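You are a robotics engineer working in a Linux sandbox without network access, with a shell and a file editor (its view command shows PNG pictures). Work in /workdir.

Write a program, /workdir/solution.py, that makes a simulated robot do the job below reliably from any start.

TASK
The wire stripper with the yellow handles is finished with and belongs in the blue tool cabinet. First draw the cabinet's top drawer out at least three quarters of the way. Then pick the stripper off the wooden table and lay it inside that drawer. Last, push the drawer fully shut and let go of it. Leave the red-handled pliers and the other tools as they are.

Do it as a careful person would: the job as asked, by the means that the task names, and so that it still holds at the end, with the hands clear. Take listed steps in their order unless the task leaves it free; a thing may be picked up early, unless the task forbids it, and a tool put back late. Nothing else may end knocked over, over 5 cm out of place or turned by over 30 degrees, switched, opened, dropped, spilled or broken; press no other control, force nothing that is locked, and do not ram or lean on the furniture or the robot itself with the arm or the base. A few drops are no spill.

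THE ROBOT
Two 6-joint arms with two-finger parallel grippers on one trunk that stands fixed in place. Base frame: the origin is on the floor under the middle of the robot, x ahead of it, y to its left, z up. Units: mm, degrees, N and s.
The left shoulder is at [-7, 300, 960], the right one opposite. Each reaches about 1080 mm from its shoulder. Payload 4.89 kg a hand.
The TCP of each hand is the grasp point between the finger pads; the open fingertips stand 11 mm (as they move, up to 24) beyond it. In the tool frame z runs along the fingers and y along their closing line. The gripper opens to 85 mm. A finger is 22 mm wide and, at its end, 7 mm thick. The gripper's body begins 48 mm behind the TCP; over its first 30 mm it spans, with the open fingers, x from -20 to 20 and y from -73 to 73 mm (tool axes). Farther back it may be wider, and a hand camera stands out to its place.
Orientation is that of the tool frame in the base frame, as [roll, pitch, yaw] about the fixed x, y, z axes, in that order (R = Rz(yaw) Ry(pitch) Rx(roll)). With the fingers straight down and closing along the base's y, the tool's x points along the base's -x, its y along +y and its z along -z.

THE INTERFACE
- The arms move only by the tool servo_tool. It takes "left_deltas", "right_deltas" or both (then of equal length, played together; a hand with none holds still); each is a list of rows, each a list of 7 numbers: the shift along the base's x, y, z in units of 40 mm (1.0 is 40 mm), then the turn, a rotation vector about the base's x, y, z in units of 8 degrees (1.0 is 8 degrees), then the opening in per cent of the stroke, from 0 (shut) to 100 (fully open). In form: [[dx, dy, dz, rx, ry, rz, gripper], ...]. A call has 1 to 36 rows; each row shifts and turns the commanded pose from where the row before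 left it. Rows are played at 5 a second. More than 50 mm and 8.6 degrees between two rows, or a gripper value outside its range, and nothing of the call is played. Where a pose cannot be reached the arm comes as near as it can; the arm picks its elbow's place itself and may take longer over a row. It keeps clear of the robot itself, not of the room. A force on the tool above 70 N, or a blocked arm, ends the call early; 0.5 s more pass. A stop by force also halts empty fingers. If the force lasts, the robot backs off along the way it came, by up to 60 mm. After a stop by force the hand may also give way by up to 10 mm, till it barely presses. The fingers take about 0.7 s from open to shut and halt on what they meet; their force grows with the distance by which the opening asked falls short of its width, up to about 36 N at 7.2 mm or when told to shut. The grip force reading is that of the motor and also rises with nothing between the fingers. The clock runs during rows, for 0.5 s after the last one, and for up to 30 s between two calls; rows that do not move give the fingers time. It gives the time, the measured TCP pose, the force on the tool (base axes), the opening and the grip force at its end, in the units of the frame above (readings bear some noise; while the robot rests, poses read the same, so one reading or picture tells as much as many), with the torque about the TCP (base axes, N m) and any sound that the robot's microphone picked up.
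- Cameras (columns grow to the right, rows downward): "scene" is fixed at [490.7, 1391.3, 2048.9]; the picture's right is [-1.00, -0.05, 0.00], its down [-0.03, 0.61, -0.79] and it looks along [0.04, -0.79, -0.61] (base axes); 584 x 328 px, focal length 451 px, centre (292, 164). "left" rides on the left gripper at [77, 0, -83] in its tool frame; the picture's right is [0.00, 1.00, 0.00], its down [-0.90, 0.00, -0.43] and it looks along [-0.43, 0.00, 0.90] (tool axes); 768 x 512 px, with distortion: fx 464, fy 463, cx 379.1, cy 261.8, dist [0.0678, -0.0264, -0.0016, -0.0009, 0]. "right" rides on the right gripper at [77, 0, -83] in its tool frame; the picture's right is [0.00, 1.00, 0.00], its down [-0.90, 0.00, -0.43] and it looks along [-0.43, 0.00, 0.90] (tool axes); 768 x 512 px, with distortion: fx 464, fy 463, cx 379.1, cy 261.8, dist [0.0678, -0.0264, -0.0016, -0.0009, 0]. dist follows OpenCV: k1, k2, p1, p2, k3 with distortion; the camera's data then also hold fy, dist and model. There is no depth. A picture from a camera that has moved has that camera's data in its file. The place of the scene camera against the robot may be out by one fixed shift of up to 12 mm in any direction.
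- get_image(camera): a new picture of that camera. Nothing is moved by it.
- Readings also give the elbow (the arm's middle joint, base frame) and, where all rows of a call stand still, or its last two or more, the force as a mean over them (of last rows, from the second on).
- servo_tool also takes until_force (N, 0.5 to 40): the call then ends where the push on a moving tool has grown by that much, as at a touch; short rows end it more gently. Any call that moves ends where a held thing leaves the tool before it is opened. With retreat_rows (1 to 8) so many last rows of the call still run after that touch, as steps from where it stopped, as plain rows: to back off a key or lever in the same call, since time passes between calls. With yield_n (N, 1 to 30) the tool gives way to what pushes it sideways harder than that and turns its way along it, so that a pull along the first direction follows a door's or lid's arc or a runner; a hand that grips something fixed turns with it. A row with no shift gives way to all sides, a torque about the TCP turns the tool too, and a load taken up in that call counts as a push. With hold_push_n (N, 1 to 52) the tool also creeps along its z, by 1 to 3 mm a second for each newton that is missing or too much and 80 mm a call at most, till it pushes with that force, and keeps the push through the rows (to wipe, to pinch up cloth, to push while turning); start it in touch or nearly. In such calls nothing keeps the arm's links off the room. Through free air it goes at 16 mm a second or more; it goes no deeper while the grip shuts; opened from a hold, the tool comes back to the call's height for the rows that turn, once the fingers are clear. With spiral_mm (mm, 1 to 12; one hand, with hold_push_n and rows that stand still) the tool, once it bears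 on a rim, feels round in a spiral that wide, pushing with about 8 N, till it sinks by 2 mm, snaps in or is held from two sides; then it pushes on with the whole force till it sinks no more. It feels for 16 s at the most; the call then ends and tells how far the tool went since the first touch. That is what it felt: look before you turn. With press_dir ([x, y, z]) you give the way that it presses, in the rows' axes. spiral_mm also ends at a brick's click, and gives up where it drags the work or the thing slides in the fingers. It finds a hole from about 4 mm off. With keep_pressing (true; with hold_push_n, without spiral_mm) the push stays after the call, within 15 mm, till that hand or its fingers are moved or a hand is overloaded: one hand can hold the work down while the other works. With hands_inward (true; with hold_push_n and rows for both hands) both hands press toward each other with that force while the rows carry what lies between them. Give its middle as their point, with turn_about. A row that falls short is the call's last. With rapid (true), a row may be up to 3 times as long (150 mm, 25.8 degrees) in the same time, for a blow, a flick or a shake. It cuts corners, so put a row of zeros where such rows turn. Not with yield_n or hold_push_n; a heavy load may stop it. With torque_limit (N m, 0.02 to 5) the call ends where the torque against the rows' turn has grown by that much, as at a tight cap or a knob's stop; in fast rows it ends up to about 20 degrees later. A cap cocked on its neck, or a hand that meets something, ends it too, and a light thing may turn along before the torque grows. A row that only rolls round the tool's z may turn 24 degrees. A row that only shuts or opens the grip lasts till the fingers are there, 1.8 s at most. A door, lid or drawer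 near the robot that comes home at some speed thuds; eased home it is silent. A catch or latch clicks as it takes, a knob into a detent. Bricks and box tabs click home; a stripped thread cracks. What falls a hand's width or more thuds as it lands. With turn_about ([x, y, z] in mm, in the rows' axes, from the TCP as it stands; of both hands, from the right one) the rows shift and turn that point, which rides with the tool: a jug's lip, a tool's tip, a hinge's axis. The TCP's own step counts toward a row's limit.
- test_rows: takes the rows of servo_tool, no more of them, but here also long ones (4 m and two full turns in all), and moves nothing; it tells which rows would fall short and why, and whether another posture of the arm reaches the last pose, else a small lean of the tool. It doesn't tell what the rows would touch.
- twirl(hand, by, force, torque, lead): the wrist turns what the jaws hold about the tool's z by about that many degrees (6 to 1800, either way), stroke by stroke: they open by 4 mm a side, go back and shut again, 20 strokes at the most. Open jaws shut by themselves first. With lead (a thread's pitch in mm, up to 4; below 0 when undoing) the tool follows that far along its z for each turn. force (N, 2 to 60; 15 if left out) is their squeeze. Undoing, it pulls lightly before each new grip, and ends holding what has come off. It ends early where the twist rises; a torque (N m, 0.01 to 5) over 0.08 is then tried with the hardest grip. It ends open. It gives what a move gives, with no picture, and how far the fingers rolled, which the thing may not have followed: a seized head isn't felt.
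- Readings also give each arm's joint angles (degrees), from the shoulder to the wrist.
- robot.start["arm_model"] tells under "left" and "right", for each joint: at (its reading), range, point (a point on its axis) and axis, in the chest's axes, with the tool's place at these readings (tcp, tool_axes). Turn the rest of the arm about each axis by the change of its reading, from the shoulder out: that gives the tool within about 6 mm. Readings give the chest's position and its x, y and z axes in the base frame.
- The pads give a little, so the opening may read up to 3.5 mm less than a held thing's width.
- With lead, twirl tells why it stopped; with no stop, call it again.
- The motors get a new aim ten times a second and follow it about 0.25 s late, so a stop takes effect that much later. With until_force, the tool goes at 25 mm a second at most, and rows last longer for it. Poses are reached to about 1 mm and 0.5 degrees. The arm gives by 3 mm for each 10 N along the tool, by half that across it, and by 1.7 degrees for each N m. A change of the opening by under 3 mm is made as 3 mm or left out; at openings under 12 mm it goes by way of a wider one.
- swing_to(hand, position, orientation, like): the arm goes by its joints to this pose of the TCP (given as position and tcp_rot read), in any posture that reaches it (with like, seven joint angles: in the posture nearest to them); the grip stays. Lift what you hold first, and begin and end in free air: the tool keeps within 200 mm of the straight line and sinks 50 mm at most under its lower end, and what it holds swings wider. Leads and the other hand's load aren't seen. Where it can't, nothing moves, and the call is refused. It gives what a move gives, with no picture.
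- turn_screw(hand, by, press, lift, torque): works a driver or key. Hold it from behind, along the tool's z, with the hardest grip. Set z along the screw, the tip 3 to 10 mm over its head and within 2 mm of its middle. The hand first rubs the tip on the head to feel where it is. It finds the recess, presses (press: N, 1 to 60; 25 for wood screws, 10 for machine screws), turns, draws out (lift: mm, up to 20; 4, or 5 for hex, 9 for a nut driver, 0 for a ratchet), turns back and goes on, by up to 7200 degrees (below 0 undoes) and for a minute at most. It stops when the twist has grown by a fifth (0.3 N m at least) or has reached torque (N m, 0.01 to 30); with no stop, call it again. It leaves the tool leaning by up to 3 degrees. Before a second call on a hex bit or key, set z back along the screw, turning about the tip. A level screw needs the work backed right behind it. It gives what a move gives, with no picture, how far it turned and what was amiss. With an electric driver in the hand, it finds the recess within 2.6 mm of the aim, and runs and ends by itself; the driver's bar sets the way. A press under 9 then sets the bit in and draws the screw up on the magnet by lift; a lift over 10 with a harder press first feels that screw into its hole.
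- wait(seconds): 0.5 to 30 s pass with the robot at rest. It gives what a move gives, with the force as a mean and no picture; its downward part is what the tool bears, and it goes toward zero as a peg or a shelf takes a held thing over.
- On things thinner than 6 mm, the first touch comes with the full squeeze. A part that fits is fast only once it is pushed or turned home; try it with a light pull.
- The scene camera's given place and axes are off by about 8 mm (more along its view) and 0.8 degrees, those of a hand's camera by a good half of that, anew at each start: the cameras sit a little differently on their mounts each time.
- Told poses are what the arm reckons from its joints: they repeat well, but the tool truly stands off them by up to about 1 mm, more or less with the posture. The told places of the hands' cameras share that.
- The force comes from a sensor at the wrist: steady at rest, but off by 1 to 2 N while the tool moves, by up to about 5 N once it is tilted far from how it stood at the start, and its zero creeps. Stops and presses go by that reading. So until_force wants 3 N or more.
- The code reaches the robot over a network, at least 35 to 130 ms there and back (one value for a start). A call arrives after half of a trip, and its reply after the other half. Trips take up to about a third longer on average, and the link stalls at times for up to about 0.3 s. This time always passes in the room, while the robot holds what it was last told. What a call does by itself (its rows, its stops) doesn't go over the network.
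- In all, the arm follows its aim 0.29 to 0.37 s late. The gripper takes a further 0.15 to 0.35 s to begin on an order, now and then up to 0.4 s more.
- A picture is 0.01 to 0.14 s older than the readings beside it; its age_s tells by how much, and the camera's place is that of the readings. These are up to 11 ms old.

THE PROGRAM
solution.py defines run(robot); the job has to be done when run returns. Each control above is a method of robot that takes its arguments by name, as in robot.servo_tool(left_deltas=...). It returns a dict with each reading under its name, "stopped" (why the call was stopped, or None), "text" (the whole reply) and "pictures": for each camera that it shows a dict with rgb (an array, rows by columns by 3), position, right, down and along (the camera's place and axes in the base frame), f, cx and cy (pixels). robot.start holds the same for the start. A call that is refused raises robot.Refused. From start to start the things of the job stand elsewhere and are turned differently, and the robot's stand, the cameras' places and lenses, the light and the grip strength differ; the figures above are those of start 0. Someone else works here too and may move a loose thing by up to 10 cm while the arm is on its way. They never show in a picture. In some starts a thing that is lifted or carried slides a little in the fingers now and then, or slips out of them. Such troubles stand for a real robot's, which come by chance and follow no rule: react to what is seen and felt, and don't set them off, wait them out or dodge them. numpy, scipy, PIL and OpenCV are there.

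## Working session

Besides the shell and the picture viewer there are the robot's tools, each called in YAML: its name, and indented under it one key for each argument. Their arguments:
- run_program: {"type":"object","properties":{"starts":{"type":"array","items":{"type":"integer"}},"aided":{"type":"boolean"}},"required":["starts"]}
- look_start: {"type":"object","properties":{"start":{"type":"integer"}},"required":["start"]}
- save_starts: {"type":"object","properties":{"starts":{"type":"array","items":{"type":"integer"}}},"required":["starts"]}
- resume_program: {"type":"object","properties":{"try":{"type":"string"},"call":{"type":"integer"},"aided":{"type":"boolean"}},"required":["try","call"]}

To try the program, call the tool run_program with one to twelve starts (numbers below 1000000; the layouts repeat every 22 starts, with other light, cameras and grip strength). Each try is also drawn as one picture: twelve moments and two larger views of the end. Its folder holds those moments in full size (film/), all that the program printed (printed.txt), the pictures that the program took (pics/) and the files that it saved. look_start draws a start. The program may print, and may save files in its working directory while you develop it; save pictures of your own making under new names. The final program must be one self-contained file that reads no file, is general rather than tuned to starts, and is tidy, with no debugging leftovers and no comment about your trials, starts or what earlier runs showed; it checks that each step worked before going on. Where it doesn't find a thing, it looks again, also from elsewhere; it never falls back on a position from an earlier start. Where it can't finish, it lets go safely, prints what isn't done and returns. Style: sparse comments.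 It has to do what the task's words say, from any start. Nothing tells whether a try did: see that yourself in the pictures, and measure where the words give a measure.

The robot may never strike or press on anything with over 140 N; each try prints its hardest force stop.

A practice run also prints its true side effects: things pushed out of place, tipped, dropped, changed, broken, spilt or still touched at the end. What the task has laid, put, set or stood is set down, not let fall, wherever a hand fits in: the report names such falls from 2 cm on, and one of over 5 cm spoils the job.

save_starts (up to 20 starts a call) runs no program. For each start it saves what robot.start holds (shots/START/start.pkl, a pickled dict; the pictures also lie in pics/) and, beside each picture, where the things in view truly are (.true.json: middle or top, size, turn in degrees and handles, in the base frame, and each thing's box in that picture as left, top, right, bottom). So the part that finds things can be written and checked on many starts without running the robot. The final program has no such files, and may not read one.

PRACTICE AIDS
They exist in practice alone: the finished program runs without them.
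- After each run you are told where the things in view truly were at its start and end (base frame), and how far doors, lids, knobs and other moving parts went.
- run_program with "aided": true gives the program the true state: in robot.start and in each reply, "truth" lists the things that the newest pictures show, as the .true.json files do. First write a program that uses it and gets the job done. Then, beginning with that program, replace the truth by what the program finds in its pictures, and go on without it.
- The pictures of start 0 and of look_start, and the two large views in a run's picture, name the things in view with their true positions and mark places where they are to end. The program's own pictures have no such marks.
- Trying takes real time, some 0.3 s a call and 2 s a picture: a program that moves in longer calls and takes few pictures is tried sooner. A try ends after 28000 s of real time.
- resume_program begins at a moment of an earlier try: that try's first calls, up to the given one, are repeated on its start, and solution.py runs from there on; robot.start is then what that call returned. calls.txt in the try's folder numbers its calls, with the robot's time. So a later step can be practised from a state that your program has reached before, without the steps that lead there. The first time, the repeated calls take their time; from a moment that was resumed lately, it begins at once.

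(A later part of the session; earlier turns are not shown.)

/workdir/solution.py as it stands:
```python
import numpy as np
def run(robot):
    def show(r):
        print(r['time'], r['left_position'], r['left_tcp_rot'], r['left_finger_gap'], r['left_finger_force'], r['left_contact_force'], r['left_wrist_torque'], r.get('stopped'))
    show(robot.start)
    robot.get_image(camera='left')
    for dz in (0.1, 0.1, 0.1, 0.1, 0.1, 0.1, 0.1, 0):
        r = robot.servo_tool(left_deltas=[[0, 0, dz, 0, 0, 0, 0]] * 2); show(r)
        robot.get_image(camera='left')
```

```bash
cd /workdir; cat dev/sol_v5.py | sed -n 1,520p
```

```text
"""Put the yellow-handled wire stripper away in the top drawer of the blue tool cabinet."""
from collections import namedtuple
from contextlib import suppress
from copy import deepcopy
from itertools import combinations, product

import cv2
import numpy as np
from scipy.ndimage import binary_erosion, binary_opening, distance_transform_edt, label, median_filter
from scipy.optimize import minimize
from scipy.spatial.transform import Rotation

# Cabinet, in mm from the floor under the middle of the pulls' lips: inward, leftward, up.
FRONT, DEPTH, HALF_WIDTH, BOTTOM, TOP = 33.0, 490.0, 340.0, 133.0, 977.0
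PULL_TOPS = (350.0, 553.0, 646.5, 740.0, 833.5, 927.0)
PULL_HALF, LIP, RIM = 290.0, 23.0, 10.0
TRAVEL, WALL, INSIDE_HALF, DRAWER_FLOOR = 375.0, 52.0, 294.0, 852.0
PULL_Z, DRAW = PULL_TOPS[-1] - LIP / 2, 308.0

# The table stands left of the cabinet. The hand keeps short of the tall fixtures beyond TABLE_LIMIT.
TABLE_TOP, TABLE_LIMIT, CLEAR_Z = 760.0, HALF_WIDTH + 330, 1025.0

# The stripper's yellow grips: size, distance from the pivot and height over what they lie on.
GRIP_LENGTH, GRIP_WIDTH, GRIP_RADIUS, GRIP_LEVEL = 70.0, 14.0, 96.0, 8.0

# The hand, in its tool frame.
STROKE, AJAR, FINGER_REACH = 85.0, 30.0, 24.0
CAMERA = np.array([77.0, 0.0, -83.0])
FINGERS = np.array(list(product((-6, 6), (-22, -12, 12, 22), [0])), float)
KNUCKLES = np.array(list(product((-20, 20), (-56, 56), [0])), float)

CELL = 2.0
UP = np.array([0.0, 0.0, 1.0])

Grip = namedtuple("Grip", "score middle way")
Grasp = namedtuple("Grasp", "p R middle way shapes")


def unit(v):
    v = np.asarray(v, float)
    return v / np.linalg.norm(v)


def heading(deg):
    return np.array([np.cos(np.radians(deg)), np.sin(np.radians(deg)), 0.0])


def wrap(deg):
    return (deg + 180.0) % 360.0 - 180.0


def turn(axis, deg):
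    return Rotation.from_rotvec(unit(axis) * np.radians(deg)).as_matrix()


def tool_frame(z, x):
    z = unit(z)
    x = unit(x - z * (x @ z))
    return np.column_stack([x, np.cross(z, x), z])


def facing(yaw, tilt=0.0):
    """Fingers down, leaning by tilt toward yaw; the camera looks toward yaw."""
    t = np.radians(tilt)
    return tool_frame(heading(yaw) * np.sin(t) - UP * np.cos(t), -heading(yaw) * np.cos(t) - UP * np.sin(t))


class Kinematics:
    """Closed-form inverse kinematics of one arm, and spheres that wrap its links."""

    def __init__(self, start, hand):
        model = start["arm_model"][hand]
        chest = np.array(start["chest position"])
        joints = [0, 1, 3, 4, 5, 6]
        points = np.vstack([np.array(model["point"])[joints], model["tcp"]]) + chest
        axes = np.array(model["axis"])[joints]
        for i, angle in enumerate(np.array(model["at"])[joints]):
            back = turn(axes[i], -angle)
            points[i + 1:] = (points[i + 1:] - points[i]) @ back.T + points[i]
            axes[i + 1:] = axes[i + 1:] @ back.T
        self.limits = np.array(model["range"])[joints]
        self.base = points[0]
        self.side = np.sign(points[1, 1] - points[0, 1])
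        self.shoulder_out = abs(points[1, 1] - points[0, 1])
        self.wrist_out = abs(points[4, 1] - points[0, 1])
        self.upper = points[2, 2] - points[1, 2]
        self.fore = points[3, 2] - points[2, 2]
        self.wrist = points[5, 0] - points[4, 0]
        self.tool = abs(points[6, 1] - points[4, 1])

    def solve(self, p, R, flip=False):
        """Joint angles for a tool pose, with the wrist over or flipped; None if out of reach."""
        x, z = R[:, 0], R[:, 2]
        d = p - self.tool * z - self.base
        rho = np.hypot(d[0], d[1])
        if rho < self.wrist_out + 40:
            return None
        yaw = np.degrees(np.arctan2(d[1], d[0]) - self.side * np.arcsin(self.wrist_out / rho))
        ahead, across = heading(yaw), heading(yaw + 90)
        sign = -1 if flip else 1
        a = sign * np.cross(z, across)
        if np.linalg.norm(a) < 0.05:
            return None
        a = unit(a)
        r, h = (d - self.wrist * a) @ ahead, d[2] - self.wrist * a[2]
        c = (r * r + h * h - self.upper ** 2 - self.fore ** 2) / (2 * self.upper * self.fore)
        if abs(c) > 1:
            return None
        bend = np.arccos(c)
        lift = np.arctan2(r, h) - np.arctan2(self.fore * np.sin(bend), self.upper + self.fore * c)
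        pitch = np.degrees(lift + bend - np.arctan2(-a[2], a @ ahead))
        sweep = sign * np.arccos(np.clip(self.side * (z @ across), -1, 1))
        roll = np.arctan2(self.side * (np.cross(x, a) @ z), -a @ x)
        return np.array([wrap(self.side * yaw), np.degrees(lift), np.degrees(bend),
                         (pitch + 76) % 360 - 76, np.degrees(sweep), np.degrees(roll)])

    def slack(self, q):
        """Degrees left to a joint's end or to a folded or straight elbow or wrist."""
        return min((q - self.limits[:, 0]).min(), (self.limits[:, 1] - q).min(),
                   157 - q[2], q[2] - 15, abs(q[4]) - 10, 2 * (154 - abs(q[4])))

    def spheres(self, q):
        """Centres and radii, from the shoulder to the hand's camera."""
        ahead, across = heading(self.side * q[0]), heading(self.side * q[0] + 90)
        out = self.side * across
        lift, fore, pitch, sweep, roll = np.radians([q[1], q[1] + q[2], q[1] + q[2] - q[3], q[4], self.side * q[5]])
        elbow = self.base + self.upper * (np.sin(lift) * ahead + np.cos(lift) * UP)
        fore_end = elbow + self.fore * (np.sin(fore) * ahead + np.cos(fore) * UP)
        knuckle = fore_end + self.wrist_out * out
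        a = np.cos(pitch) * ahead - np.sin(pitch) * UP
        w = knuckle + self.wrist * a
        z = np.cos(sweep) * out + np.sin(sweep) * np.cross(across, a)
        x = -np.cos(roll) * a - np.sin(roll) * np.cross(z, a)
        p = w + self.tool * z
        housing = (self.shoulder_out + 10) * out
        links = [(self.base, self.base + housing, 62, 3),
                 (self.base + self.shoulder_out * out, elbow + self.shoulder_out * out, 52, 7),
                 (elbow, elbow + housing, 62, 3),
                 (elbow, fore_end, 45, 8),
                 (fore_end - 15 * out, knuckle, 44, 4),
                 (knuckle - 15 * a, w, 44, 3),
                 (w - 15 * z, p - 115 * z, 42, 4),
                 (p + 80 * x - 88 * z, p - 48 * x - 105 * z, 24, 2)]
        return (np.vstack([np.linspace(u, v, n) for u, v, _, n in links]),
                np.concatenate([[radius] * n for _, _, radius, n in links]))


def gap_to_box(spheres, low, high):
    centres, radii = spheres
    d = np.maximum(np.array(low) - centres, centres - np.array(high))
    return (np.linalg.norm(d.clip(0), axis=1) + d.max(1).clip(None, 0) - radii).min()


def gap_between(a, b):
    return (np.linalg.norm(a[0][:, None] - b[0], axis=2) - a[1][:, None] - b[1]).min()


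def gap_to_robot(spheres, other_arm):
    centres, radii = spheres
    head = np.vstack([np.linspace([-56, 0, 800], [-35, 0, 1450], 18), [-10, 0, 1560]]), np.array([40] * 18 + [110])
    return min(gap_to_box((centres[3:], radii[3:]), [-115, -560, 0], [185, 560, 800]),
               gap_between(spheres, head), gap_between(spheres, other_arm),
               gap_between((centres[25:], radii[25:]), (centres[:10], radii[:10])))


def tone(rgb):
    """From 0 for red to nearly 1 for yellow."""
    return (rgb[..., 1] - rgb[..., 2]) / (abs(rgb[..., 0] - rgb[..., 2]) + 6)


class View:
    """A picture without lens distortion, and the camera that took it."""

    def __init__(self, picture, shift=(0.0, 0.0, 0.0)):
        self.K = np.array([[picture["f"], 0, picture["cx"]],
                           [0, picture.get("fy", picture["f"]), picture["cy"]], [0, 0, 1.0]])
        rgb = np.ascontiguousarray(picture["rgb"])
        if picture.get("dist") is not None:
            rgb = cv2.undistort(rgb, self.K, np.array(picture["dist"], float))
        self.rgb = rgb.astype(np.float32)
        strength = (self.rgb[..., 0] - self.rgb[..., 2]) / (self.rgb[..., 0] + 30)
        self.yellow = np.clip((tone(self.rgb) - 0.66) / 0.1, 0, 1) * np.clip((strength - 0.2) / 0.1, 0, 1)
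        self.axes = np.array([picture["right"], picture["down"], picture["along"]], float)
        self.position = np.array(picture["position"], float) + np.asarray(shift) @ self.axes

    def project(self, points):
        q = (points - self.position) @ self.axes.T
        return q[..., :2] / np.maximum(q[..., 2:], 20.0) * np.diag(self.K)[:2] + self.K[:2, 2]

    def rays(self, pixels):
        flat = (np.asarray(pixels, float) - self.K[:2, 2]) / np.diag(self.K)[:2]
        return flat @ self.axes[:2] + self.axes[2]

    def on_level(self, pixels, z):
        rays = self.rays(pixels)
        return self.position + rays * (z - self.position[2]) / np.minimum(rays[..., 2:], -1e-3)

    def sample(self, points, image=None):
        """Pixel values at a grid of places; zero outside the picture."""
        uv = self.project(points).astype(np.float32)
        return cv2.remap(self.rgb if image is None else image, uv[..., 0], uv[..., 1], cv2.INTER_LINEAR)


def mount_error(shots, tcp, R):
    """Shift of a hand camera, in its own axes, that puts the open fingers' edges where its shots show them."""
    # Edges of a finger's grey side and of its dark pad in the tool frame, and the way in which they get lighter.
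    lines = [((11, 44.2, -24), (11, 44.2, 5), (0, 1, 0), 12), ((11, 49.3, -24), (11, 49.3, -3), (0, -1, 0), 10),
             ((11, 45.5, 7.4), (11, 48, 7.4), (0, 0, -2), 3), ((11, 47.5, -27), (11, 48.5, -27), (0, 0, 2), 2),
             ((8, 42.5, 8.7), (-6, 42.5, 8.7), (0, 0, 2), 4)]
    edges = np.vstack([np.linspace([a, way], [b, way], n) for a, b, way, n in lines])
    places, lighter = np.vstack([edges, edges * [1, -1, 1]]).transpose(1, 0, 2)
    light = cv2.GaussianBlur(np.mean([np.log(shot.rgb.mean(2) + 10) for shot in shots], 0), (0, 0), 1.0)
    view, error = shots[-1], np.zeros(3)
    for step, reach, count in ((1.2, 1.3, 13), (0.25, 0.5, 8)):
        errors = error + step * np.array(list(product(range(-count, count + 1), repeat=3)))
        a, b = (view.sample(tcp + (places + s * lighter - errors[:, None]) @ R.T, light) for s in (reach, -reach))
        error = errors[(np.clip(a - b, -0.1, 0.8) * (b > 0)).sum(1).argmax()]
    return view.axes @ R @ error


def box_corners(x0, x1, y0, y1, z0, z1):
    return list(product((x0, x1), (y0, y1), (z0, z1)))


class Cabinet:
    def __init__(self, x, y, yaw):
        self.origin, self.yaw = np.array([x, y, 0.0]), yaw
        self.axes = np.column_stack([heading(yaw), heading(yaw + 90), UP])
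        self.inward = self.axes[:, 0]

    def to_base(self, points):
        return self.origin + np.asarray(points, float) @ self.axes.T

    def to_local(self, points):
        return (points - self.origin) @ self.axes

    def blue_parts(self, view, shape, scale):
        """The pixels of a view, reduced by scale, that would show the shut cabinet's blue paint."""
        top = PULL_TOPS[-1]
        parts = [(box_corners(0, FRONT, -PULL_HALF, PULL_HALF, z - LIP, z), 0) for z in PULL_TOPS[:-1]]
        parts += [(box_corners(0, 0, -PULL_HALF, PULL_HALF, top - LIP, top), 0),
                  (box_corners(0, FRONT, -PULL_HALF, PULL_HALF, top - 3, top), 0)]
        body = [(box_corners(FRONT, DEPTH, -HALF_WIDTH, HALF_WIDTH, BOTTOM, TOP), 1),
                (box_corners(FRONT + RIM, DEPTH - RIM, RIM - HALF_WIDTH, HALF_WIDTH - RIM, TOP, TOP), 0)]
        parts = body + parts if self.to_local(view.position)[0] < FRONT else parts + body
        pixels = (view.project(self.to_base([corners for corners, _ in parts])) + 0.5) * scale - 0.5
        mask = np.zeros(shape, np.uint8)
        for corners, (_, paint) in zip(np.round(pixels * 16).astype(np.int32), parts):
            cv2.fillConvexPoly(mask, cv2.convexHull(corners), paint, cv2.LINE_8, 4)
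        return mask


def blue_evidence(view, scale):
    """1 for blue, below 0 for another colour, 0 where it is too dark to tell."""
    rgb = cv2.GaussianBlur(view.rgb, (0, 0), 0.7)
    blue = np.clip(((rgb[..., 2] - rgb[..., 0]) / (rgb[..., 2] + rgb[..., 0] + 8) - 0.22) / 0.18, 0, 1)
    lit = np.clip((rgb.max(2) - 20) / 40, 0, 1)
    return cv2.resize(blue - 0.6 * (1 - blue) * lit, None, fx=scale, fy=scale, interpolation=cv2.INTER_AREA)


def blue_match(cabinet, views, evidence, scale):
    return sum(float((cabinet.blue_parts(v, e.shape, scale) * e).sum()) for v, e in zip(views, evidence))


def rough_cabinets(views, evidence, scale):
    """Poses on a grid at which most rays through blue pixels meet the cabinet's body."""
    origins, rays = [], []
    for view, e in zip(views, evidence):
        pixels = np.argwhere(e > 0.7)[:, ::-1]
        pixels = pixels[::len(pixels) // 80 + 1]
        rays.append(view.rays((pixels + 0.5) / scale - 0.5))
        origins.append(np.tile(view.position, (len(pixels), 1)))
    origins, rays = np.vstack(origins), np.vstack(rays)
    places = np.array(list(product(range(0, 1250, 30), range(-1000, 1001, 30), [0])), float)
    low, high = np.array([FRONT - 20, -HALF_WIDTH - 20, BOTTOM]), np.array([DEPTH + 20, HALF_WIDTH + 20, TOP])
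    poses, hits = [], []
    for yaw in np.arange(-105, 106, 7.5):
        cabinet = Cabinet(0, 0, yaw)
        near = places[places @ cabinet.inward > 350]
        start = cabinet.to_local(origins)[None] - cabinet.to_local(near)[:, None]
        along = rays @ cabinet.axes + 1e-9
        a, b = (low - start) / along, (high - start) / along
        enter = np.minimum(a, b).max(2)
        entry = start + enter[..., None] * along
        on_mat = (entry[..., 2] > TOP - 1) & (entry > low + 60)[..., :2].all(2) & (entry < high - 60)[..., :2].all(2)
        hits.append(((enter < np.maximum(a, b).min(2)) & (enter > 0) & ~on_mat).sum(1))
        poses.append(np.column_stack([near[:, :2], np.full(len(near), yaw)]))
    return np.vstack(poses)[np.argsort(-np.concatenate(hits))[:400]]


def fit_cabinet(views):
    """The cabinet whose blue parts match the views best, and the share of blue that it explains."""
    def refine(pose, scale, step):
        def cost(p):
            return -blue_match(Cabinet(*p), views, evidence[scale], scale)
        simplex = np.vstack([pose, pose + np.diag([step, step, step / 6])])
        return minimize(cost, pose, method="Nelder-Mead",
                        options=dict(initial_simplex=simplex, xatol=step / 60, fatol=np.inf, maxfev=150))

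    evidence = {scale: [blue_evidence(view, scale) for view in views] for scale in (0.25, 1.0)}
    total = sum(e.clip(0).sum() for e in evidence[1.0])
    if total < 2000:
        return None, 0.0
    poses = sorted(rough_cabinets(views, evidence[0.25], 0.25),
                   key=lambda p: -blue_match(Cabinet(*p), views, evidence[0.25], 0.25))
    best = min((refine(pose, 0.25, 25) for pose in poses[:12]), key=lambda fit: fit.fun)
    for step in (10, 4):
        best = refine(best.x, 1.0, step)
    return Cabinet(*best.x), -best.fun / total


def patch(xs, ys, z=0.0):
    return np.stack([*np.meshgrid(xs, ys, indexing="ij"), np.full((len(xs), len(ys)), z)], -1)


def square(half):
    span = np.arange(-half, half + 1, CELL)
    return patch(span, span)


def grip_kernel(yaw):
    """Weights on a small square that answer with 1 to a yellow grip and with 0 to an even ground."""
    along, across = (abs(square(48) @ heading(yaw + angle)) for angle in (0, 90))
    outside = np.maximum(along - GRIP_LENGTH / 2, across - GRIP_WIDTH / 2)
    core, ring = outside < 0, (outside >= 0) & (outside < 8)
    kernel = cv2.GaussianBlur(core / core.sum() - ring / ring.sum(), (0, 0), 1.0)
    return kernel / kernel[core].sum()


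def fit_grip(views, middle, way):
    """The nearest yellow grip. One view leaves its height and slope as given."""
    kernel = grip_kernel(0)[:, 14:-14]
    offsets = square(48)[:, 14:-14, :2]
    side = unit(np.cross(UP, way))

    def pose(change):
        x, y, yaw, z, slope = np.pad(change, (0, 5 - len(change)))
        return middle + [x, y, z], unit(way + (yaw * side + slope * np.cross(way, side)) / 35)

    def cost(change):
        at, along = pose(change)
        seen = [view.sample(at + offsets @ [along, unit(np.cross(along, at - view.position))], view.yellow)
                for view in views]
        steep = abs(along[2])
        return 0.05 * np.sqrt(steep) + 0.6 * max(steep - 0.6, 0) - (np.mean(seen, 0) * kernel).sum()

    def refine(change, step):
        simplex = np.vstack([change, change + step * np.eye(len(change))])
        return minimize(cost, change, method="Nelder-Mead", bounds=[(-80, 80)] * len(change),
                        options=dict(initial_simplex=simplex, xatol=0.1)).x

    guesses = [np.zeros(3)] if len(views) == 1 else np.outer([0, -15, 15], [0, 0, 0, 0, 1.0])
    change = refine(min((refine(guess, 7) for guess in guesses), key=cost), 3)
    return Grip(-cost(change), *pose(change))


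def find_grips(views, centre, half):
    """The yellow grips over a level square; each one found is wiped from the views before the next is sought."""
    views, grips = deepcopy(views), []
    places, yaws = centre + square(half), range(0, 180, 10)
    heights = [0] if len(views) == 1 else range(0, 110, 15)
    kernels = [grip_kernel(yaw) for yaw in yaws]
    for _ in range(4):
        yellows = [np.median([view.sample(places + z * UP, view.yellow) for view in views], 0) for z in heights]
        scores = np.array([[cv2.filter2D(yellow, -1, kernel, borderType=cv2.BORDER_CONSTANT) for kernel in kernels]
                           for yellow in yellows])
        if scores.max() < 0.2:
            break
        z, yaw, row, column = np.unravel_index(scores.argmax(), scores.shape)
        grip = fit_grip(views, places[row, column] + heights[z] * UP, heading(yaws[yaw]))
        for view in views:
            ends = view.project(grip.middle + np.outer([-30, 30], grip.way)).round().astype(int).tolist()
            cv2.line(view.yellow, *ends, 0, int(22 * view.K[0, 0] / np.linalg.norm(grip.middle - view.position)) + 1)
        if grip.score > 0.5:
            grips.append(grip)
    return grips


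class Stripper:
    """Two grips that point away from one pivot."""

    def __init__(self, middles, ways):
        self.middles, self.ways = np.array(middles), np.array(ways)
        pivots = self.middles - GRIP_RADIUS * self.ways
        self.pivot, self.misfit = pivots.mean(0), np.linalg.norm(pivots[0] - pivots[1])
        self.centre = (self.pivot + self.middles.sum(0)) / 3
        ends = self.middles + (GRIP_LENGTH - GRIP_WIDTH) / 2 * self.ways
        self.arms = np.array([np.linspace(self.pivot - 22 * way, end, 14) for way, end in zip(self.ways, ends)])
        self.spine = self.arms.reshape(-1, 3)

    def levelled(self, i, swing):
        """As it would lie flat about grip i, with the loose hinge swung on by some degrees."""
        way = unit(self.ways[i] * [1, 1, 0])
        angle = np.copysign(np.degrees(np.arccos(self.ways[0] @ self.ways[1])), np.cross(way, self.ways[1 - i])[2])
        ways = np.array([way, turn(UP, angle + swing) @ way])
        return Stripper(self.middles[i] + GRIP_RADIUS * (ways - way), ways)


def pair_up(grips):
    """The stripper that two of the grips make, or None. A clear grip vouches for a half-hidden one."""
    pairs = []
    for a, b in combinations(grips, 2):
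        stripper = min((Stripper([a.middle, b.middle], [s * a.way, t * b.way]) for s in (1, -1) for t in (1, -1)),
                       key=lambda option: option.misfit)
        clear = any(grip.score > 0.8 and abs(grip.way[2]) < 0.6 for grip in (a, b))
        if clear and stripper.misfit < 55 and stripper.ways[0] @ stripper.ways[1] > -0.55:
            pairs.append((a.score + b.score - stripper.misfit / 200, stripper))
    return max(pairs, key=lambda pair: pair[0])[1] if pairs else None


class Surface:
    """A level grid that tells where there is ground, and how far it is to anything but the stripper."""

    def __init__(self, view, places, level, ground, taken, stripper):
        if stripper:
            spine = view.on_level(view.project(stripper.spine), places[0, 0, 2])
            taken = taken & (np.linalg.norm(places[..., None, :] - spine, axis=-1).min(-1) > 13)
        self.places, self.level, self.ground = places, level, np.pad(ground, 1)
        self.steps = np.array([places[1, 0], places[0, 1]]) - places[0, 0]
        self.distance = CELL * distance_transform_edt(~np.pad(taken, 1, constant_values=True)) - CELL / 2

    def cells(self, points):
        cells = np.round((points - self.places[0, 0]) @ self.steps.T / CELL ** 2).astype(int) + 1
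        return tuple(np.moveaxis(cells.clip(0, np.array(self.distance.shape) - 1), -1, 0))

    def room(self, points):
        return self.distance[self.cells(points)]

    def bears(self, points):
        return self.ground[self.cells(points)]


def map_table(view, stripper):
    """Whatever is not wood-coloured is in the way, as far as the table top goes."""
    places = np.array([*stripper.centre[:2], TABLE_TOP + GRIP_LEVEL]) + square(180)
    rgb = view.sample(places)
    glow = np.where(abs(tone(rgb) - 0.47) < 0.23, rgb[..., 0] - rgb[..., 2], 0)
    wood = binary_opening(glow >= 0.5 * np.percentile(glow, 90), iterations=2)
    top = np.zeros(wood.shape, np.uint8)
    if wood.any():
        cv2.fillConvexPoly(top, cv2.convexHull(cv2.findNonZero(wood.astype(np.uint8))), 1)
    return Surface(view, places, TABLE_TOP, top > 0, binary_erosion(top, iterations=2) & ~wood, stripper)


def map_drawer(view, cabinet, slide, stripper):
    """Whatever differs from the floor to its sides and is larger than a stain is in the way, as is all unseen."""
    places = cabinet.to_base(patch(np.arange(WALL - slide, 0, CELL), np.arange(-INSIDE_HALF, INSIDE_HALF, CELL),
                                   DRAWER_FLOOR + 12))
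    light = np.log(median_filter(view.sample(places, cv2.GaussianBlur(view.rgb, (0, 0), 0.8)), (5, 5, 1)) + 8)
    contrast = light - median_filter(light, (1, 75, 1))
    taken = ((contrast > 0.28) | (contrast < -0.6)).any(2)
    taken[:5] = False
    labels, _ = label(taken)
    taken &= np.bincount(labels.ravel())[labels] * CELL ** 2 > 200
    unseen = view.sample(places, np.ones(view.rgb.shape[:2], np.float32)) < 0.5
    unseen[:5] = False
    return Surface(view, places, DRAWER_FLOOR, ~unseen, taken | unseen, stripper)


class Trouble(Exception):
    """A step did not work."""


class OutOfReach(Trouble):
    """A move was not begun."""


def eased(distance, step):
    """Shares of a way, one a row, that gather speed and lose it again."""
    rows = 1
    while True:
        speeds = np.minimum(np.minimum(np.arange(rows) + 0.7, np.arange(rows)[::-1] + 0.7) / 3, 1)
        if speeds.sum() * step >= distance:
            return np.cumsum(speeds) / speeds.sum()
        rows += 1


class Arm:
    def __init__(self, robot, hand, readings):
        self.robot, self.hand, self.readings = robot, hand, readings
        self.kin = Kinematics(robot.start, hand)
        self.opening = 100.0
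        self.shots = [View(robot.start["pictures"][hand])]
        self.shift = mount_error(self.shots, self.p, self.R)
        self.rest = np.array([370.0, -self.kin.side * 500, 1300.0]), facing(0)

    def read(self, name):
        return np.array(self.readings[f"{self.hand}_{name}"], float)

    @property
    def p(self):
        return self.read("position")

    @property
    def R(self):
        return Rotation.from_euler("xyz", self.read("tcp_rot"), degrees=True).as_matrix()

    @property
    def q(self):
        return np.delete(self.read("joint angles"), 2)

    @property
    def gap(self):
        return float(self.read("finger_gap"))

    @property
    def holding(self):
        return self.opening == 0 and self.gap > 5

    def look(self, calibrate=False):
        picture = self.robot.get_image(camera=self.hand)["pictures"][self.hand]
        if calibrate and self.gap > STROKE - 1.5:
            self.shots.append(View(picture))
            self.shift = mount_error(self.shots, self.p, self.R)
        return View(picture, self.shift)

    def play(self, shifts, turns=None, **options):
        """Plays rows of shifts (mm) and turns (degrees); returns why they stopped, or None."""
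        turns = np.zeros_like(shifts) if turns is None else turns
        rows = np.column_stack([shifts / 40, turns / 8, np.full(len(shifts), self.opening)]).tolist()
```

```bash
cd /workdir; cat dev/sol_v5.py | sed -n 520,1100p
```

```text
        rows = np.column_stack([shifts / 40, turns / 8, np.full(len(shifts), self.opening)]).tolist()
        for i in range(0, len(rows), 36):
            try:
                reply = self.robot.servo_tool(**{f"{self.hand}_deltas": rows[i:i + 36]}, **options)
            except self.robot.Refused as refusal:
                raise Trouble(f"a move of the {self.hand} hand was refused: {refusal}") from refusal
            self.readings.update(reply)
            if reply["stopped"]:
                return reply["stopped"]
        return None

    def slide(self, way, step, **options):
        """Shifts the commanded pose, so that it also serves in contact."""
        shares = np.diff(eased(np.linalg.norm(way), step), prepend=0)
        return self.play(np.outer(shares, way), **options)

    def feel(self, way, force, step=4.0):
        rows = int(np.linalg.norm(way) / step) + 1
        return self.play(np.tile(way / rows, (rows, 1)), until_force=force)

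    def lower(self, z, force):
        """Feels its way down to z, the last part slowly."""
        return (self.p[2] > z + 20 and self.feel((z + 16 - self.p[2]) * UP, force)
                or self.feel((z - self.p[2]) * UP, force, 1.5))

    def grip(self, width):
        self.opening = float(np.clip(100 * width / STROKE, 0, 100))
        return self.play(np.zeros((4, 3)))

    def route(self, p, R, step):
        """Poses along a straight line, rolling the way round that the wrist allows."""
        p0, R0 = self.p, self.R
        lean = Rotation.align_vectors([R[:, 2]], [R0[:, 2]])[0]
        x, y, _ = (lean.as_matrix() @ R0).T @ R[:, 0]
        short = np.arctan2(y, x)
        for roll in (short, short - np.copysign(2 * np.pi, short)):
            angle = np.degrees(np.hypot(roll, lean.magnitude()))
            shares = eased(max(np.linalg.norm(p - p0), angle * max(6.0, step / 8)), step)
            poses = [(p0 + t * (p - p0), Rotation.from_rotvec(t * lean.as_rotvec()) * Rotation.from_matrix(R0)
                      * Rotation.from_rotvec(t * roll * UP)) for t in [0, *shares]]
            qs = [self.kin.solve(at, turned.as_matrix(), self.q[4] < 0) for at, turned in poses]
            if all(q is not None and self.kin.slack(q) > -1 for q in qs[1:]) and qs[0] is not None:
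                if np.abs(np.diff(qs, axis=0)).max() < 60:
                    return poses
        raise OutOfReach(f"the {self.hand} hand has no straight way to {np.round(p)}")

    def go(self, p, R=None, step=45.0):
        poses = self.route(np.asarray(p, float), self.R if R is None else R, step)
        turns = [(b * a.inv()).as_rotvec(degrees=True) for (_, a), (_, b) in zip(poses, poses[1:])]
        stopped = self.play(np.diff([at for at, _ in poses], axis=0), np.array(turns))
        if stopped or np.linalg.norm(self.p - p) > 8:
            raise Trouble(f"the {self.hand} hand did not get to {np.round(p)}: {stopped}")

    def over(self, p, R, z):
        """The highest place over p, up to z, that the hand reaches with ease."""
        for height in np.arange(z, p[2], -20):
            q = self.kin.solve(np.array([*p[:2], height]), R, self.q[4] < 0)
            if q is not None and self.kin.slack(q) > 5:
                return np.array([*p[:2], height])
        return p

    def rise(self, z, step=45.0):
        top = self.over(self.p, self.R, z)
        if top[2] > self.p[2] + 8:
            self.go(top, step=step)

    def travel(self, p, R, step=45.0):
        """Up, across and down."""
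        level = max(CLEAR_Z, self.p[2] - 100, p[2] - 100)
        self.rise(level, step)
        top = self.over(p, R, level)
        self.go(top, R, step)
        if top[2] > p[2]:
            self.go(p, R, step)

    def swing(self, p, R, flip):
        q = self.kin.solve(p, R, flip)
        if q is None:
            return False
        try:
            reply = self.robot.swing_to(hand=self.hand, position=p.tolist(), like=np.insert(q, 2, 0).tolist(),
                                        orientation=Rotation.from_matrix(R).as_euler("xyz", degrees=True).tolist())
        except self.robot.Refused:
            return False
        self.readings.update(reply)
        return not reply["stopped"] and np.linalg.norm(self.p - p) < 8 and (self.q[4] < 0) == flip


class Job:
    def __init__(self, robot):
        self.robot = robot
        readings = dict(robot.start)
        self.left, self.right = Arm(robot, "left", readings), Arm(robot, "right", readings)
        self.cabinet, self.cabinet_views = None, []
        self.puller = self.pull_grip = self.pull_R = None
        self.slide = 0.0
        self.last_seen, self.missed, self.avoided = [], [], []

    def room(self, arm, p, R, flip=False, slide=None):
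        """Least clearance in mm of an arm at a pose, with joint slack counted in; the other arm rests."""
        q = arm.kin.solve(p, R, flip)
        if q is None:
            return -np.inf
        other = self.right if arm is self.left else self.left
        spheres = arm.kin.spheres(q)
        local = self.cabinet.to_local(spheres[0]), spheres[1]
        slide = self.slide if slide is None else slide
        return min(3 * arm.kin.slack(q), gap_to_robot(spheres, other.kin.spheres(other.kin.solve(*other.rest))),
                   2 * gap_to_box(local, [0, -HALF_WIDTH, 0], [DEPTH, HALF_WIDTH, TOP]),
                   2 * gap_to_box(local, [-slide, -320, DRAWER_FLOOR - 20], [0, 320, PULL_TOPS[-1]]))

    def park(self, arm):
        if arm.q[4] > 0:
            arm.travel(*arm.rest)
            return
        for height in (1200, 1280):
            arm.rise(height)
            for lower in (0, 80):
                if arm.swing(arm.rest[0] - lower * UP, arm.rest[1], False):
                    return
        raise Trouble(f"the {arm.hand} arm cannot turn its wrist back")

    def view_pose(self, arm, target, distance, yaw):
        """A free pose whose camera sees the target from that far, above the fingers in the picture."""
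        for tilt, skew in sorted(product((0, 10, 20, 30), range(-60, 61, 20)), key=lambda c: 3 * c[0] + abs(c[1])):
            R = facing(yaw + skew, tilt)
            p = target - R @ (distance * unit([-0.33, 0, 1]) + CAMERA)
            if self.room(arm, p, R) > 30:
                return p, R
        raise OutOfReach(f"the {arm.hand} hand cannot look at {np.round(target)}")

    def look_at(self, target, distance):
        arm = self.left
        beyond = max(self.cabinet.to_local(target)[1] - TABLE_LIMIT, 0)
        pose = self.view_pose(arm, target - beyond * self.cabinet.axes[:, 1], distance, self.cabinet.yaw)
        arm.rise(CLEAR_Z)
        arm.opening = 100.0
        arm.travel(*pose)
        return arm.look(calibrate=True)

    def inspect(self, target, distance):
        """Views of a place from above it and from two points beside that."""
        views = [self.look_at(target, distance)]
        arm, p, R = self.left, self.left.p, self.left.R
        for offsets in ([(-55, -50), (55, -50), (-55, 50), (55, 50)], [(0, -105), (-30, -105), (0, 105)]):
            places = (p + self.cabinet.axes @ [*offset, 0] for offset in offsets)
            aside = next((at for at in places if self.room(arm, at, R) > 10), None)
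            if aside is not None:
                with suppress(OutOfReach):
                    arm.go(aside, R)
                    views.append(arm.look())
        return views

    def find_cabinet(self):
        pictures, views = self.robot.start["pictures"], self.cabinet_views
        views += [View(pictures["scene"])] + [View(pictures[a.hand], a.shift) for a in (self.left, self.right)]
        self.cabinet, share = fit_cabinet(views)
        self.park(self.right)
        for yaw in (0, 45, -45):
            if share > 0.3:
                break
            self.left.rise(1250)
            self.left.go([450, 150, 1250], facing(yaw, 15))
            views.append(self.left.look())
            self.cabinet, share = fit_cabinet(views)
        if share <= 0.3:
            raise Trouble("the cabinet was not found")

    def survey_cabinet(self, leftward):
        with suppress(OutOfReach):
            self.cabinet_views.append(self.look_at(self.cabinet.to_base([35, leftward, PULL_Z]), 430))
        self.cabinet, _ = fit_cabinet(self.cabinet_views)
        self.park(self.left)

    def plan_pull(self):
        """The arm, the place along the pull and the level hand that leave most room all the way out."""
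        def score(plan):
            arm, along, skew, side = plan
            R = self.level_hand(skew, side)
            worst = np.inf
            for inward, slide in ((8, 0), (-DRAW - 32, DRAW), (8 - DRAW, DRAW), (8 - DRAW / 2, DRAW / 2), (-55, 0)):
                worst = min(worst, self.room(arm, self.cabinet.to_base([inward, along, PULL_Z]), R, True, slide))
                if worst < 0:
                    return worst
            for inward in (-55, -DRAW - 32):
                worst = min(worst, 2 * self.room(arm, self.cabinet.to_base([inward, along, 1200]), R, True))
            return min(worst, 55) - 0.5 * abs(skew) - 0.02 * abs(along)

        best = max(product((self.right, self.left), range(-240, 241, 60), range(-30, 31, 10), (1, -1)), key=score)
        if score(best) < -10:
            raise Trouble("no arm can draw the drawer out")
        self.puller, along, skew, side = best
        self.pull_grip = self.cabinet.to_base([8, along, PULL_Z])
        self.pull_R = self.level_hand(skew, side)

    def level_hand(self, skew, side):
        return tool_frame(heading(self.cabinet.yaw + skew), side * heading(self.cabinet.yaw + skew + 90))

    def face_pull(self, back):
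        """Brings the open hand before the pull, that far from where it will grip."""
        arm = self.puller
        before = self.pull_grip - (self.slide + back) * self.cabinet.inward
        arm.opening = 65.0
        if not any(arm.swing(np.array([*before[:2], z]), self.pull_R, True) for z in (1200, 1280, 1130)):
            raise Trouble("the arm cannot turn its wrist toward the drawer")
        arm.go(before, self.pull_R)

    def touch_front(self):
        """Feels for the shut drawer's front, with a finger above and one below the pull."""
        arm, inward = self.puller, self.cabinet.inward
        self.face_pull(60)
        met = arm.feel(85 * inward, 5)
        reach = max((arm.p + arm.R @ [x, 0, 20] - self.cabinet.origin) @ inward for x in (-9, 9))
        if not met or abs(reach - FRONT) > 18:
            raise Trouble("the drawer's front is not where it was seen")
        self.cabinet.origin += (reach - FRONT) * inward
        arm.slide(-6 * inward, 6)

    def return_to_pull(self):
        self.face_pull(40)
        self.puller.go(self.pull_grip - self.slide * self.cabinet.inward, self.pull_R, step=12)

    def clamp_pull(self):
        self.puller.grip(0)
        self.puller.play(np.zeros((3, 3)), yield_n=4)
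        self.check_pull()

    def check_pull(self):
        if abs(self.puller.gap - LIP) > 5:
            raise Trouble("the fingers do not hold the pull")

    def measure_slide(self):
        self.slide = float((self.pull_grip - self.puller.p) @ self.cabinet.inward)
        self.check_pull()

    def leave_pull(self):
        arm = self.puller
        arm.grip(55)
        with suppress(OutOfReach):
            arm.go(arm.p - 40 * self.cabinet.inward, step=20)
        self.park(arm)

    def draw(self):
        arm, inward = self.puller, self.cabinet.inward
        if self.slide:
            self.return_to_pull()
        else:
            self.touch_front()
        self.clamp_pull()
        self.pull_grip = arm.p + self.slide * inward
        if not arm.slide(-25 * inward, 4, yield_n=6):
            arm.slide((self.slide + 25 - DRAW) * inward, 16, yield_n=6)
        self.measure_slide()
        if self.slide < 0.78 * TRAVEL:
            raise Trouble(f"the drawer came out by only {self.slide:.0f} mm")
        # The runners tell the cabinet's heading better than the pictures do.
        way, grip = self.pull_grip - arm.p, self.cabinet.to_local(self.pull_grip)
        self.cabinet = Cabinet(0, 0, np.degrees(np.arctan2(way[1], way[0])))
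        self.cabinet.origin = self.pull_grip - self.cabinet.to_base(grip)

    def push(self):
        arm, inward = self.puller, self.cabinet.inward
        self.return_to_pull()
        self.clamp_pull()
        if self.slide < 30 or not arm.slide((self.slide - 25) * inward, 16, yield_n=6, until_force=25):
            arm.feel(45 * inward, 28, 2.5)
        self.measure_slide()
        if self.slide > 3:
            raise Trouble(f"the drawer stands out by {self.slide:.0f} mm")

    def work_drawer(self, action):
        """Tells whether the action worked; either way the hand ends clear of the pull."""
        try:
            action()
        except Trouble as trouble:
            print(f"Setback: {trouble}.")
            return False
        finally:
            self.leave_pull()
        return True

    def open_drawer(self):
        for leftward in (120, -40, 240):
            if not self.slide:
                self.survey_cabinet(leftward)
                self.plan_pull()
            if self.work_drawer(self.draw):
                return
        raise Trouble("the drawer could not be drawn out")

    def shut_drawer(self):
        return self.work_drawer(self.push) or self.work_drawer(self.push)

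    def room_in_drawer(self, points):
        local = self.cabinet.to_local(points)
        return np.minimum(local[..., 0] - (WALL - self.slide), INSIDE_HALF - abs(local[..., 1]))

    def lies_in_drawer(self, stripper):
        return self.room_in_drawer(stripper.spine).min() > 0 and stripper.spine[:, 2].max() < DRAWER_FLOOR + 55

    def search_drawer(self, leftward):
        target = self.cabinet.to_base([168 - self.slide, leftward, DRAWER_FLOOR + GRIP_LEVEL])
        views = self.inspect(target, 350)
        stripper = pair_up(find_grips(views, target, 300))
        if stripper and stripper.centre[2] < DRAWER_FLOOR - 15:
            stripper = None
        return stripper, map_drawer(views[0], self.cabinet, self.slide, stripper)

    def grips_beside_cabinet(self, view, centre):
        return [grip for grip in find_grips([view], centre, 350) if self.cabinet.to_local(grip.middle)[1] > HALF_WIDTH]

    def table_places(self):
        """Where to look: where the stripper last lay, where the room's camera sees a grip, then beside the cabinet."""
        yield from self.last_seen[-1:]
        beside = [self.cabinet.to_base([inward, HALF_WIDTH + 200, TABLE_TOP + GRIP_LEVEL]) for inward in (0, -200, 200)]
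        scene = View(self.robot.get_image(camera="scene")["pictures"]["scene"])
        yield from [grip.middle for grip in self.grips_beside_cabinet(scene, beside[0])[:2]]
        yield from beside

    def search_table(self):
        for target in self.table_places():
            with suppress(OutOfReach):
                grips = self.grips_beside_cabinet(self.look_at(target, 560), target)
                stripper = pair_up(grips)
                for centre in [stripper.centre] if stripper else [grip.middle for grip in grips[:2]]:
                    views = self.inspect(centre, 380)
                    stripper = pair_up(find_grips(views, centre, 220))
                    if stripper:
                        self.last_seen.append(np.array([*stripper.centre[:2], target[2]]))
                        return stripper, map_table(views[0], stripper)
        return None, None

    def search(self):
        """The stripper, the surface that it lies on and the drawer's floor."""
        stripper, floor = self.search_drawer(150)
        if stripper:
            return stripper, floor, floor
        stripper, table = self.search_table()
        if stripper:
            return stripper, table, floor
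        for leftward in (260, -40):
            with suppress(OutOfReach):
                stripper, floor = self.search_drawer(leftward)
            if stripper:
                return stripper, floor, floor
        raise Trouble("the stripper was not found")

    def plan_rest(self, shapes, floor):
        """Room and hand pose at which a held stripper lies freest on the drawer's floor."""
        arm = self.left
        spots = floor.places[::2, ::2].reshape(-1, 3)
        spots = spots[(floor.room(spots) > 15) & (self.cabinet.to_local(spots)[:, 0] < -90)]
        spots[:, 2] = DRAWER_FLOOR + FINGER_REACH + 1
        for place in self.avoided:
            spots = spots[np.linalg.norm(spots - place, axis=1) > 50]
        far = np.linalg.norm(spots - arm.kin.base, axis=1)
        outline, rim = np.vstack([shapes[0], FINGERS]), np.vstack([*shapes[1:, -1], KNUCKLES])
        poses = []
        for yaw in range(0, 360, 5):
            R = facing(self.cabinet.yaw + yaw)
            room = np.minimum(floor.room(spots[:, None] + outline @ R.T).min(1) - GRIP_WIDTH / 2,
                              self.room_in_drawer(spots[:, None] + rim @ R.T).min(1))
            scores = np.minimum(room, 20) - 0.05 * far
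            poses += [(scores[i], room[i], spots[i], R) for i in np.argsort(-scores)[:8]]
        for _, room, p, R in sorted(poses, key=lambda pose: -pose[0]):
            if room > -GRIP_WIDTH and min(self.room(arm, at, R) for at in (p, np.array([*p[:2], CLEAR_Z]))) > 12:
                return room, p, R
        return None

    def choose_spot(self, stripper, i, R, surface):
        """Score and TCP place of the freest spot along one grip, or None."""
        spots = []
        for along in range(-18, 19, 6):
            p = stripper.middles[i] + along * stripper.ways[i]
            p[2] = max(p[2] - 9, surface.level + 1) + FINGER_REACH
            fingers = p + FINGERS @ R.T
            to_other_arm = np.linalg.norm((fingers[:, None] - stripper.arms[1 - i])[..., :2], axis=2).min()
            room = min(surface.room(fingers).min(), to_other_arm - GRIP_WIDTH / 2)
            between_walls = surface.level == DRAWER_FLOOR and p[2] < PULL_Z
            if between_walls and self.room_in_drawer(p + KNUCKLES @ R.T).min() < -4:
                continue
            if min(self.room(self.left, p + up * UP, R) for up in (0, 150)) > 5:
                tried = sum(np.linalg.norm(p - miss) < 10 for miss in self.missed)
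                spots.append((3 * min(room, 9) + 8 * surface.bears(fingers).mean() - 0.15 * along - 15 * tried, p))
        return max(spots, key=lambda spot: spot[0], default=None)

    def plan_grasp(self, stripper, surface, floor):
        """The grip and the way round that leave most room, here and in the drawer."""
        kin, plans = self.left.kin, []
        for i, sign in product((0, 1), (1, -1)):
            middle, way = stripper.middles[i], stripper.ways[i]
            R = tool_frame(-UP, sign * way)
            spot = abs(way[2]) < 0.8 and self.choose_spot(stripper, i, R, surface)
            if not spot:
                continue
            score, p = spot
            shapes = (np.array([stripper.levelled(i, swing).spine for swing in (0, -12, 12)]) - p) @ R
            rest = self.plan_rest(shapes, floor)
            if rest:
                roll = abs(kin.solve(p, R)[5] - kin.solve(*rest[1:])[5])
                over_table = max(self.cabinet.to_local(p)[1] - HALF_WIDTH - 250, 0)
                raised = max(middle[2] - stripper.middles[1 - i, 2] - 8, 0)
                plans.append((score + min(rest[0], 12) - 0.02 * roll - 0.3 * over_table - raised,
                              Grasp(p, R, middle, way, shapes)))
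        return max(plans, key=lambda plan: plan[0])[1] if plans else None

    def pick(self, grasp):
        """Looks once more from close above, then shuts the fingers on the grip."""
        arm = self.left
        p, R = grasp.p, grasp.R
        arm.opening = 100 * AJAR / STROKE
        arm.travel(p + 110 * UP, R)
        arm.go(p + 55 * UP, R, 15)
        seen = fit_grip([arm.look()], grasp.middle, grasp.way)
        shift = seen.middle - grasp.middle
        angle = np.degrees(np.arcsin(np.cross(grasp.way, seen.way)[2]))
        if seen.score < 0.5 or np.linalg.norm(shift) > 10 or abs(angle) > 8:
            raise Trouble("the stripper is not where it was seen")
        p, R = p + shift, turn(UP, angle) @ R
        arm.go(p + 55 * UP, R, 15)
        arm.lower(p[2] - 5, 4)
        arm.grip(0)
        if abs(arm.gap - GRIP_WIDTH + 1.5) > 3.5:
            raise Trouble("the fingers did not close on the grip alone")

    def lift(self):
        """Gently at first, then up and away from the table's edge, so that a fall would end on the table."""
        arm = self.left
        arm.go(arm.p + 40 * UP, step=8)
        if self.cabinet.to_local(arm.p)[1] > HALF_WIDTH:
            aside = self.cabinet.to_base([0, TABLE_LIMIT, arm.p[2]]) - arm.p
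            top = arm.p + aside * 80 / max(np.linalg.norm(aside), 80)
            with suppress(OutOfReach):
                arm.go([*top[:2], CLEAR_Z], step=25)
        arm.rise(CLEAR_Z, 20)

    def lay(self, grasp, floor):
        """Carries the stripper over and lowers it, elsewhere if it meets something on the way down."""
        arm = self.left
        for _ in range(3):
            rest = self.plan_rest(grasp.shapes, floor)
            if not rest:
                break
            _, p, R = rest
            over = np.array([*p[:2], CLEAR_Z])
            self.lift()
            # The hinge swings when the hand rolls fast, so the roll is made slowly, over the drawer.
            with suppress(OutOfReach):
                arm.travel(over, arm.R, 40)
            arm.travel(over, R, 15)
            arm.go(p + 95 * UP, R, 20)
            arm.lower(p[2] - 8, 8)
            if not arm.holding:
                raise Trouble("the stripper slipped out")
            if arm.p[2] < p[2] + 18:
                return
            self.avoided.append(p)
        raise Trouble("the stripper found no free place in the drawer")

    def move_stripper(self, grasp, floor):
        """Tells whether the stripper was set down in the drawer; if not and still held, it is put back."""
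        arm, picked, laid = self.left, None, False
        try:
            self.pick(grasp)
            picked = arm.p, arm.R
            # What lay under the stripper was hidden, so that place does not count as free.
            self.avoided.append(arm.p)
            self.lay(grasp, floor)
            laid = True
        except Trouble as trouble:
            print(f"Setback: {trouble}.")
            self.missed.append(grasp.p)
            if picked and arm.holding:
                arm.travel(picked[0] + 60 * UP, picked[1], 15)
                arm.lower(picked[0][2] - 3, 8)
        arm.grip(max(AJAR, arm.gap + 8) if arm.holding else AJAR)
        arm.rise(arm.p[2] + 50, 12)
        return laid

    def stow(self):
        """Picks the stripper up where it lies, until it has been set down in the drawer and is seen there."""
        laid = False
        for tries_left in range(6, -1, -1):
            stripper, surface, floor = self.search()
            inside = self.lies_in_drawer(stripper)
            grasp = tries_left and not (inside and laid) and self.plan_grasp(stripper, surface, floor)
            if not grasp:
                break
            laid = self.move_stripper(grasp, floor)
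        if not inside:
            raise Trouble("the stripper could not be brought into the drawer")
        self.park(self.left)


def run(robot):
    job = Job(robot)
    steps = ["drawing the drawer out", "laying the stripper in it", "shutting the drawer"]
    done = 0
    try:
        job.find_cabinet()
        for _ in range(2):
            job.open_drawer()
            done = 1
            job.stow()
            done = 2
            if job.shut_drawer():
                print("Done: the stripper lies in the top drawer, which is shut.")
                return
        raise Trouble("the drawer does not go fully in")
    except (Trouble, robot.Refused) as trouble:
        print(f"Not done: {', '.join(steps[done:])} ({trouble}).")
        with suppress(Trouble, robot.Refused):
            job.park(job.left)
```

resume_program:
  try: "027_start235"
  call: 42

```text
start 235: the program ran to its end; ended at 104 s after 17 calls; force stops 0; side effects: none; picture: runs/028_start235/film.png
truly, at the start (base frame, mm): top tool cabinet drawer middle [901.0, -320.0, 872.0], slid to 0.0 (shut 0.0, open 375.0); wire stripper middle [688.0, 209.0, 768.0], turned -150.0 degrees
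truly, at the end (base frame, mm): top tool cabinet drawer middle [594.0, -320.0, 872.0], slid to 307.7 (shut 0.0, open 375.0); wire stripper middle [681.0, 210.0, 768.0], turned -150.0 degrees; top tool cabinet drawer inside top [683.0, -320.0, 852.0], turned -90.0 degrees; stripper handle middle [772.0, 168.0, 765.0], turned to 90.6 degrees (shut 7.0, open 105.0); pliers handle middle [599.0, 362.0, 764.0], turned to 34.0 degrees (shut 0.0, open 48.0); long-nose pliers middle [567.0, 365.0, 765.0], turned 81.0 degrees; adapter plug middle [873.0, 204.0, 769.0], turned -70.0 degrees; machined hub middle [845.0, 350.0, 784.0], turned -74.0 degrees; adjustable wrench middle [630.0, 440.0, 773.0], turned -122.0 degrees; cross screwdriver middle [683.0, -100.0, 867.0], turned 0.0 degrees; adapter cord middle [875.0, 425.0, 764.0]; adapter lead middle [920.0, 394.0, 772.0]; flat screwdriver middle [717.0, -188.0, 867.0], turned -6.0 degrees; claw hub middle [618.0, 576.0, 956.0], slid to -0.0 (shut -16.0, open 5.0); short claw finger middle [676.0, 520.0, 1074.0], turned to 0.0 degrees (shut 26.0, open -9.0)
truly, parts that move: top tool cabinet drawer slides from 0 (shut) to 375 (open) mm: 0 at the start, 0 to 307.7 on the way, 307.7 at the end; medium claw finger turns from 26 (shut) to -9 (open) degrees: 0 at the start, 0 to 0 on the way, 0 at the end; short claw finger turns from 26 (shut) to -9 (open) degrees: 0 at the start, 0 to 0 on the way, 0 at the end; claw hub slides from -16 (shut) to 5 (open) mm: -0 at the start, -0 to -0 on the way, -0 at the end; stripper handle turns from 7 (shut) to 105 (open) degrees: 90 at the start, 89.9 to 90.6 on the way, 90.6 at the end; second tool cabinet drawer slides from 0 (shut) to 375 (open) mm: 0 at the start, 0 to 0 on the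 way, 0 at the end; third tool cabinet drawer slides from 0 (shut) to 375 (open) mm: 0 at the start, 0 to 0 on the way, 0 at the end; fourth tool cabinet drawer slides from 0 (shut) to 375 (open) mm: 0 at the start, 0 to 0 on the way, 0 at the end
95.5 [664.1, 197.6, 784.2] [179.9, 0.2, 24.7] 14.4 39.2 [-0.3, 0.0, 3.0] [0.08, 0.03, 0.01] None
96.6 [663.5, 197.8, 790.8] [179.9, 0.3, 24.6] 14.4 38.3 [0.0, 0.4, -0.9] [-0.06, 0.06, -0.01] None
97.7 [664.0, 197.7, 799.2] [179.9, 0.3, 24.6] 14.4 38.6 [0.0, -0.3, -1.1] [0.05, 0.05, 0.0] None
98.8 [663.7, 197.8, 807.2] [179.9, 0.3, 24.6] 14.4 38.8 [0.0, 0.1, -1.2] [-0.01, 0.05, 0.0] None
99.9 [664.1, 197.7, 815.6] [179.8, 0.2, 24.6] 14.4 38.8 [0.4, 0.6, -1.1] [-0.08, 0.1, -0.01] None
101.0 [663.9, 197.9, 823.2] [179.8, 0.2, 24.6] 11.9 1.6 [0.3, 0.0, -0.5] [0.0, 0.06, -0.01] None
101.5 [664.0, 197.8, 824.1] [179.8, 0.2, 24.6] 0.0 30.1 [0.7, 0.3, 0.0] [-0.05, 0.1, -0.01] stopped in row 1 (left hand): the held thing left the tool; the commanded pose is now the measured one
102.7 [664.0, 197.8, 832.9] [179.8, 0.2, 24.6] 0.0 29.9 [0.0, 0.7, -0.5] [-0.1, 0.0, 0.0] None
103.8 [663.9, 197.8, 832.7] [179.8, 0.2, 24.6] 0.0 30.1 [0.2, 0.7, -0.2] [-0.1, 0.03, 0.0] None
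```

```bash
cd /workdir; cp dev/sol_v5.py solution.py; ls runs/028_start235/pics; python3 - <<'E'
from PIL import Image
import glob
fs=sorted(glob.glob('runs/028_start235/pics/*left*.png'))[-9:]
print(fs)
ims=[Image.open(f).resize((512,341)) for f in fs]
m=Image.new('RGB',(1536,1023))
for i,im in enumerate(ims): m.paste(im,((i%3)*512,(i//3)*341))
m.save('dev/m_slip235.png')
E
```

```text
057_left.json
057_left.png
060_left.json
060_left.png
062_left.json
062_left.png
064_left.json
064_left.png
066_left.json
066_left.png
068_left.json
068_left.png
070_left.json
070_left.png
073_left.json
073_left.png
075_left.json
075_left.png
['runs/028_start235/pics/057_left.png', 'runs/028_start235/pics/060_left.png', 'runs/028_start235/pics/062_left.png', 'runs/028_start235/pics/064_left.png', 'runs/028_start235/pics/066_left.png', 'runs/028_start235/pics/068_left.png', 'runs/028_start235/pics/070_left.png', 'runs/028_start235/pics/073_left.png', 'runs/028_start235/pics/075_left.png']
```

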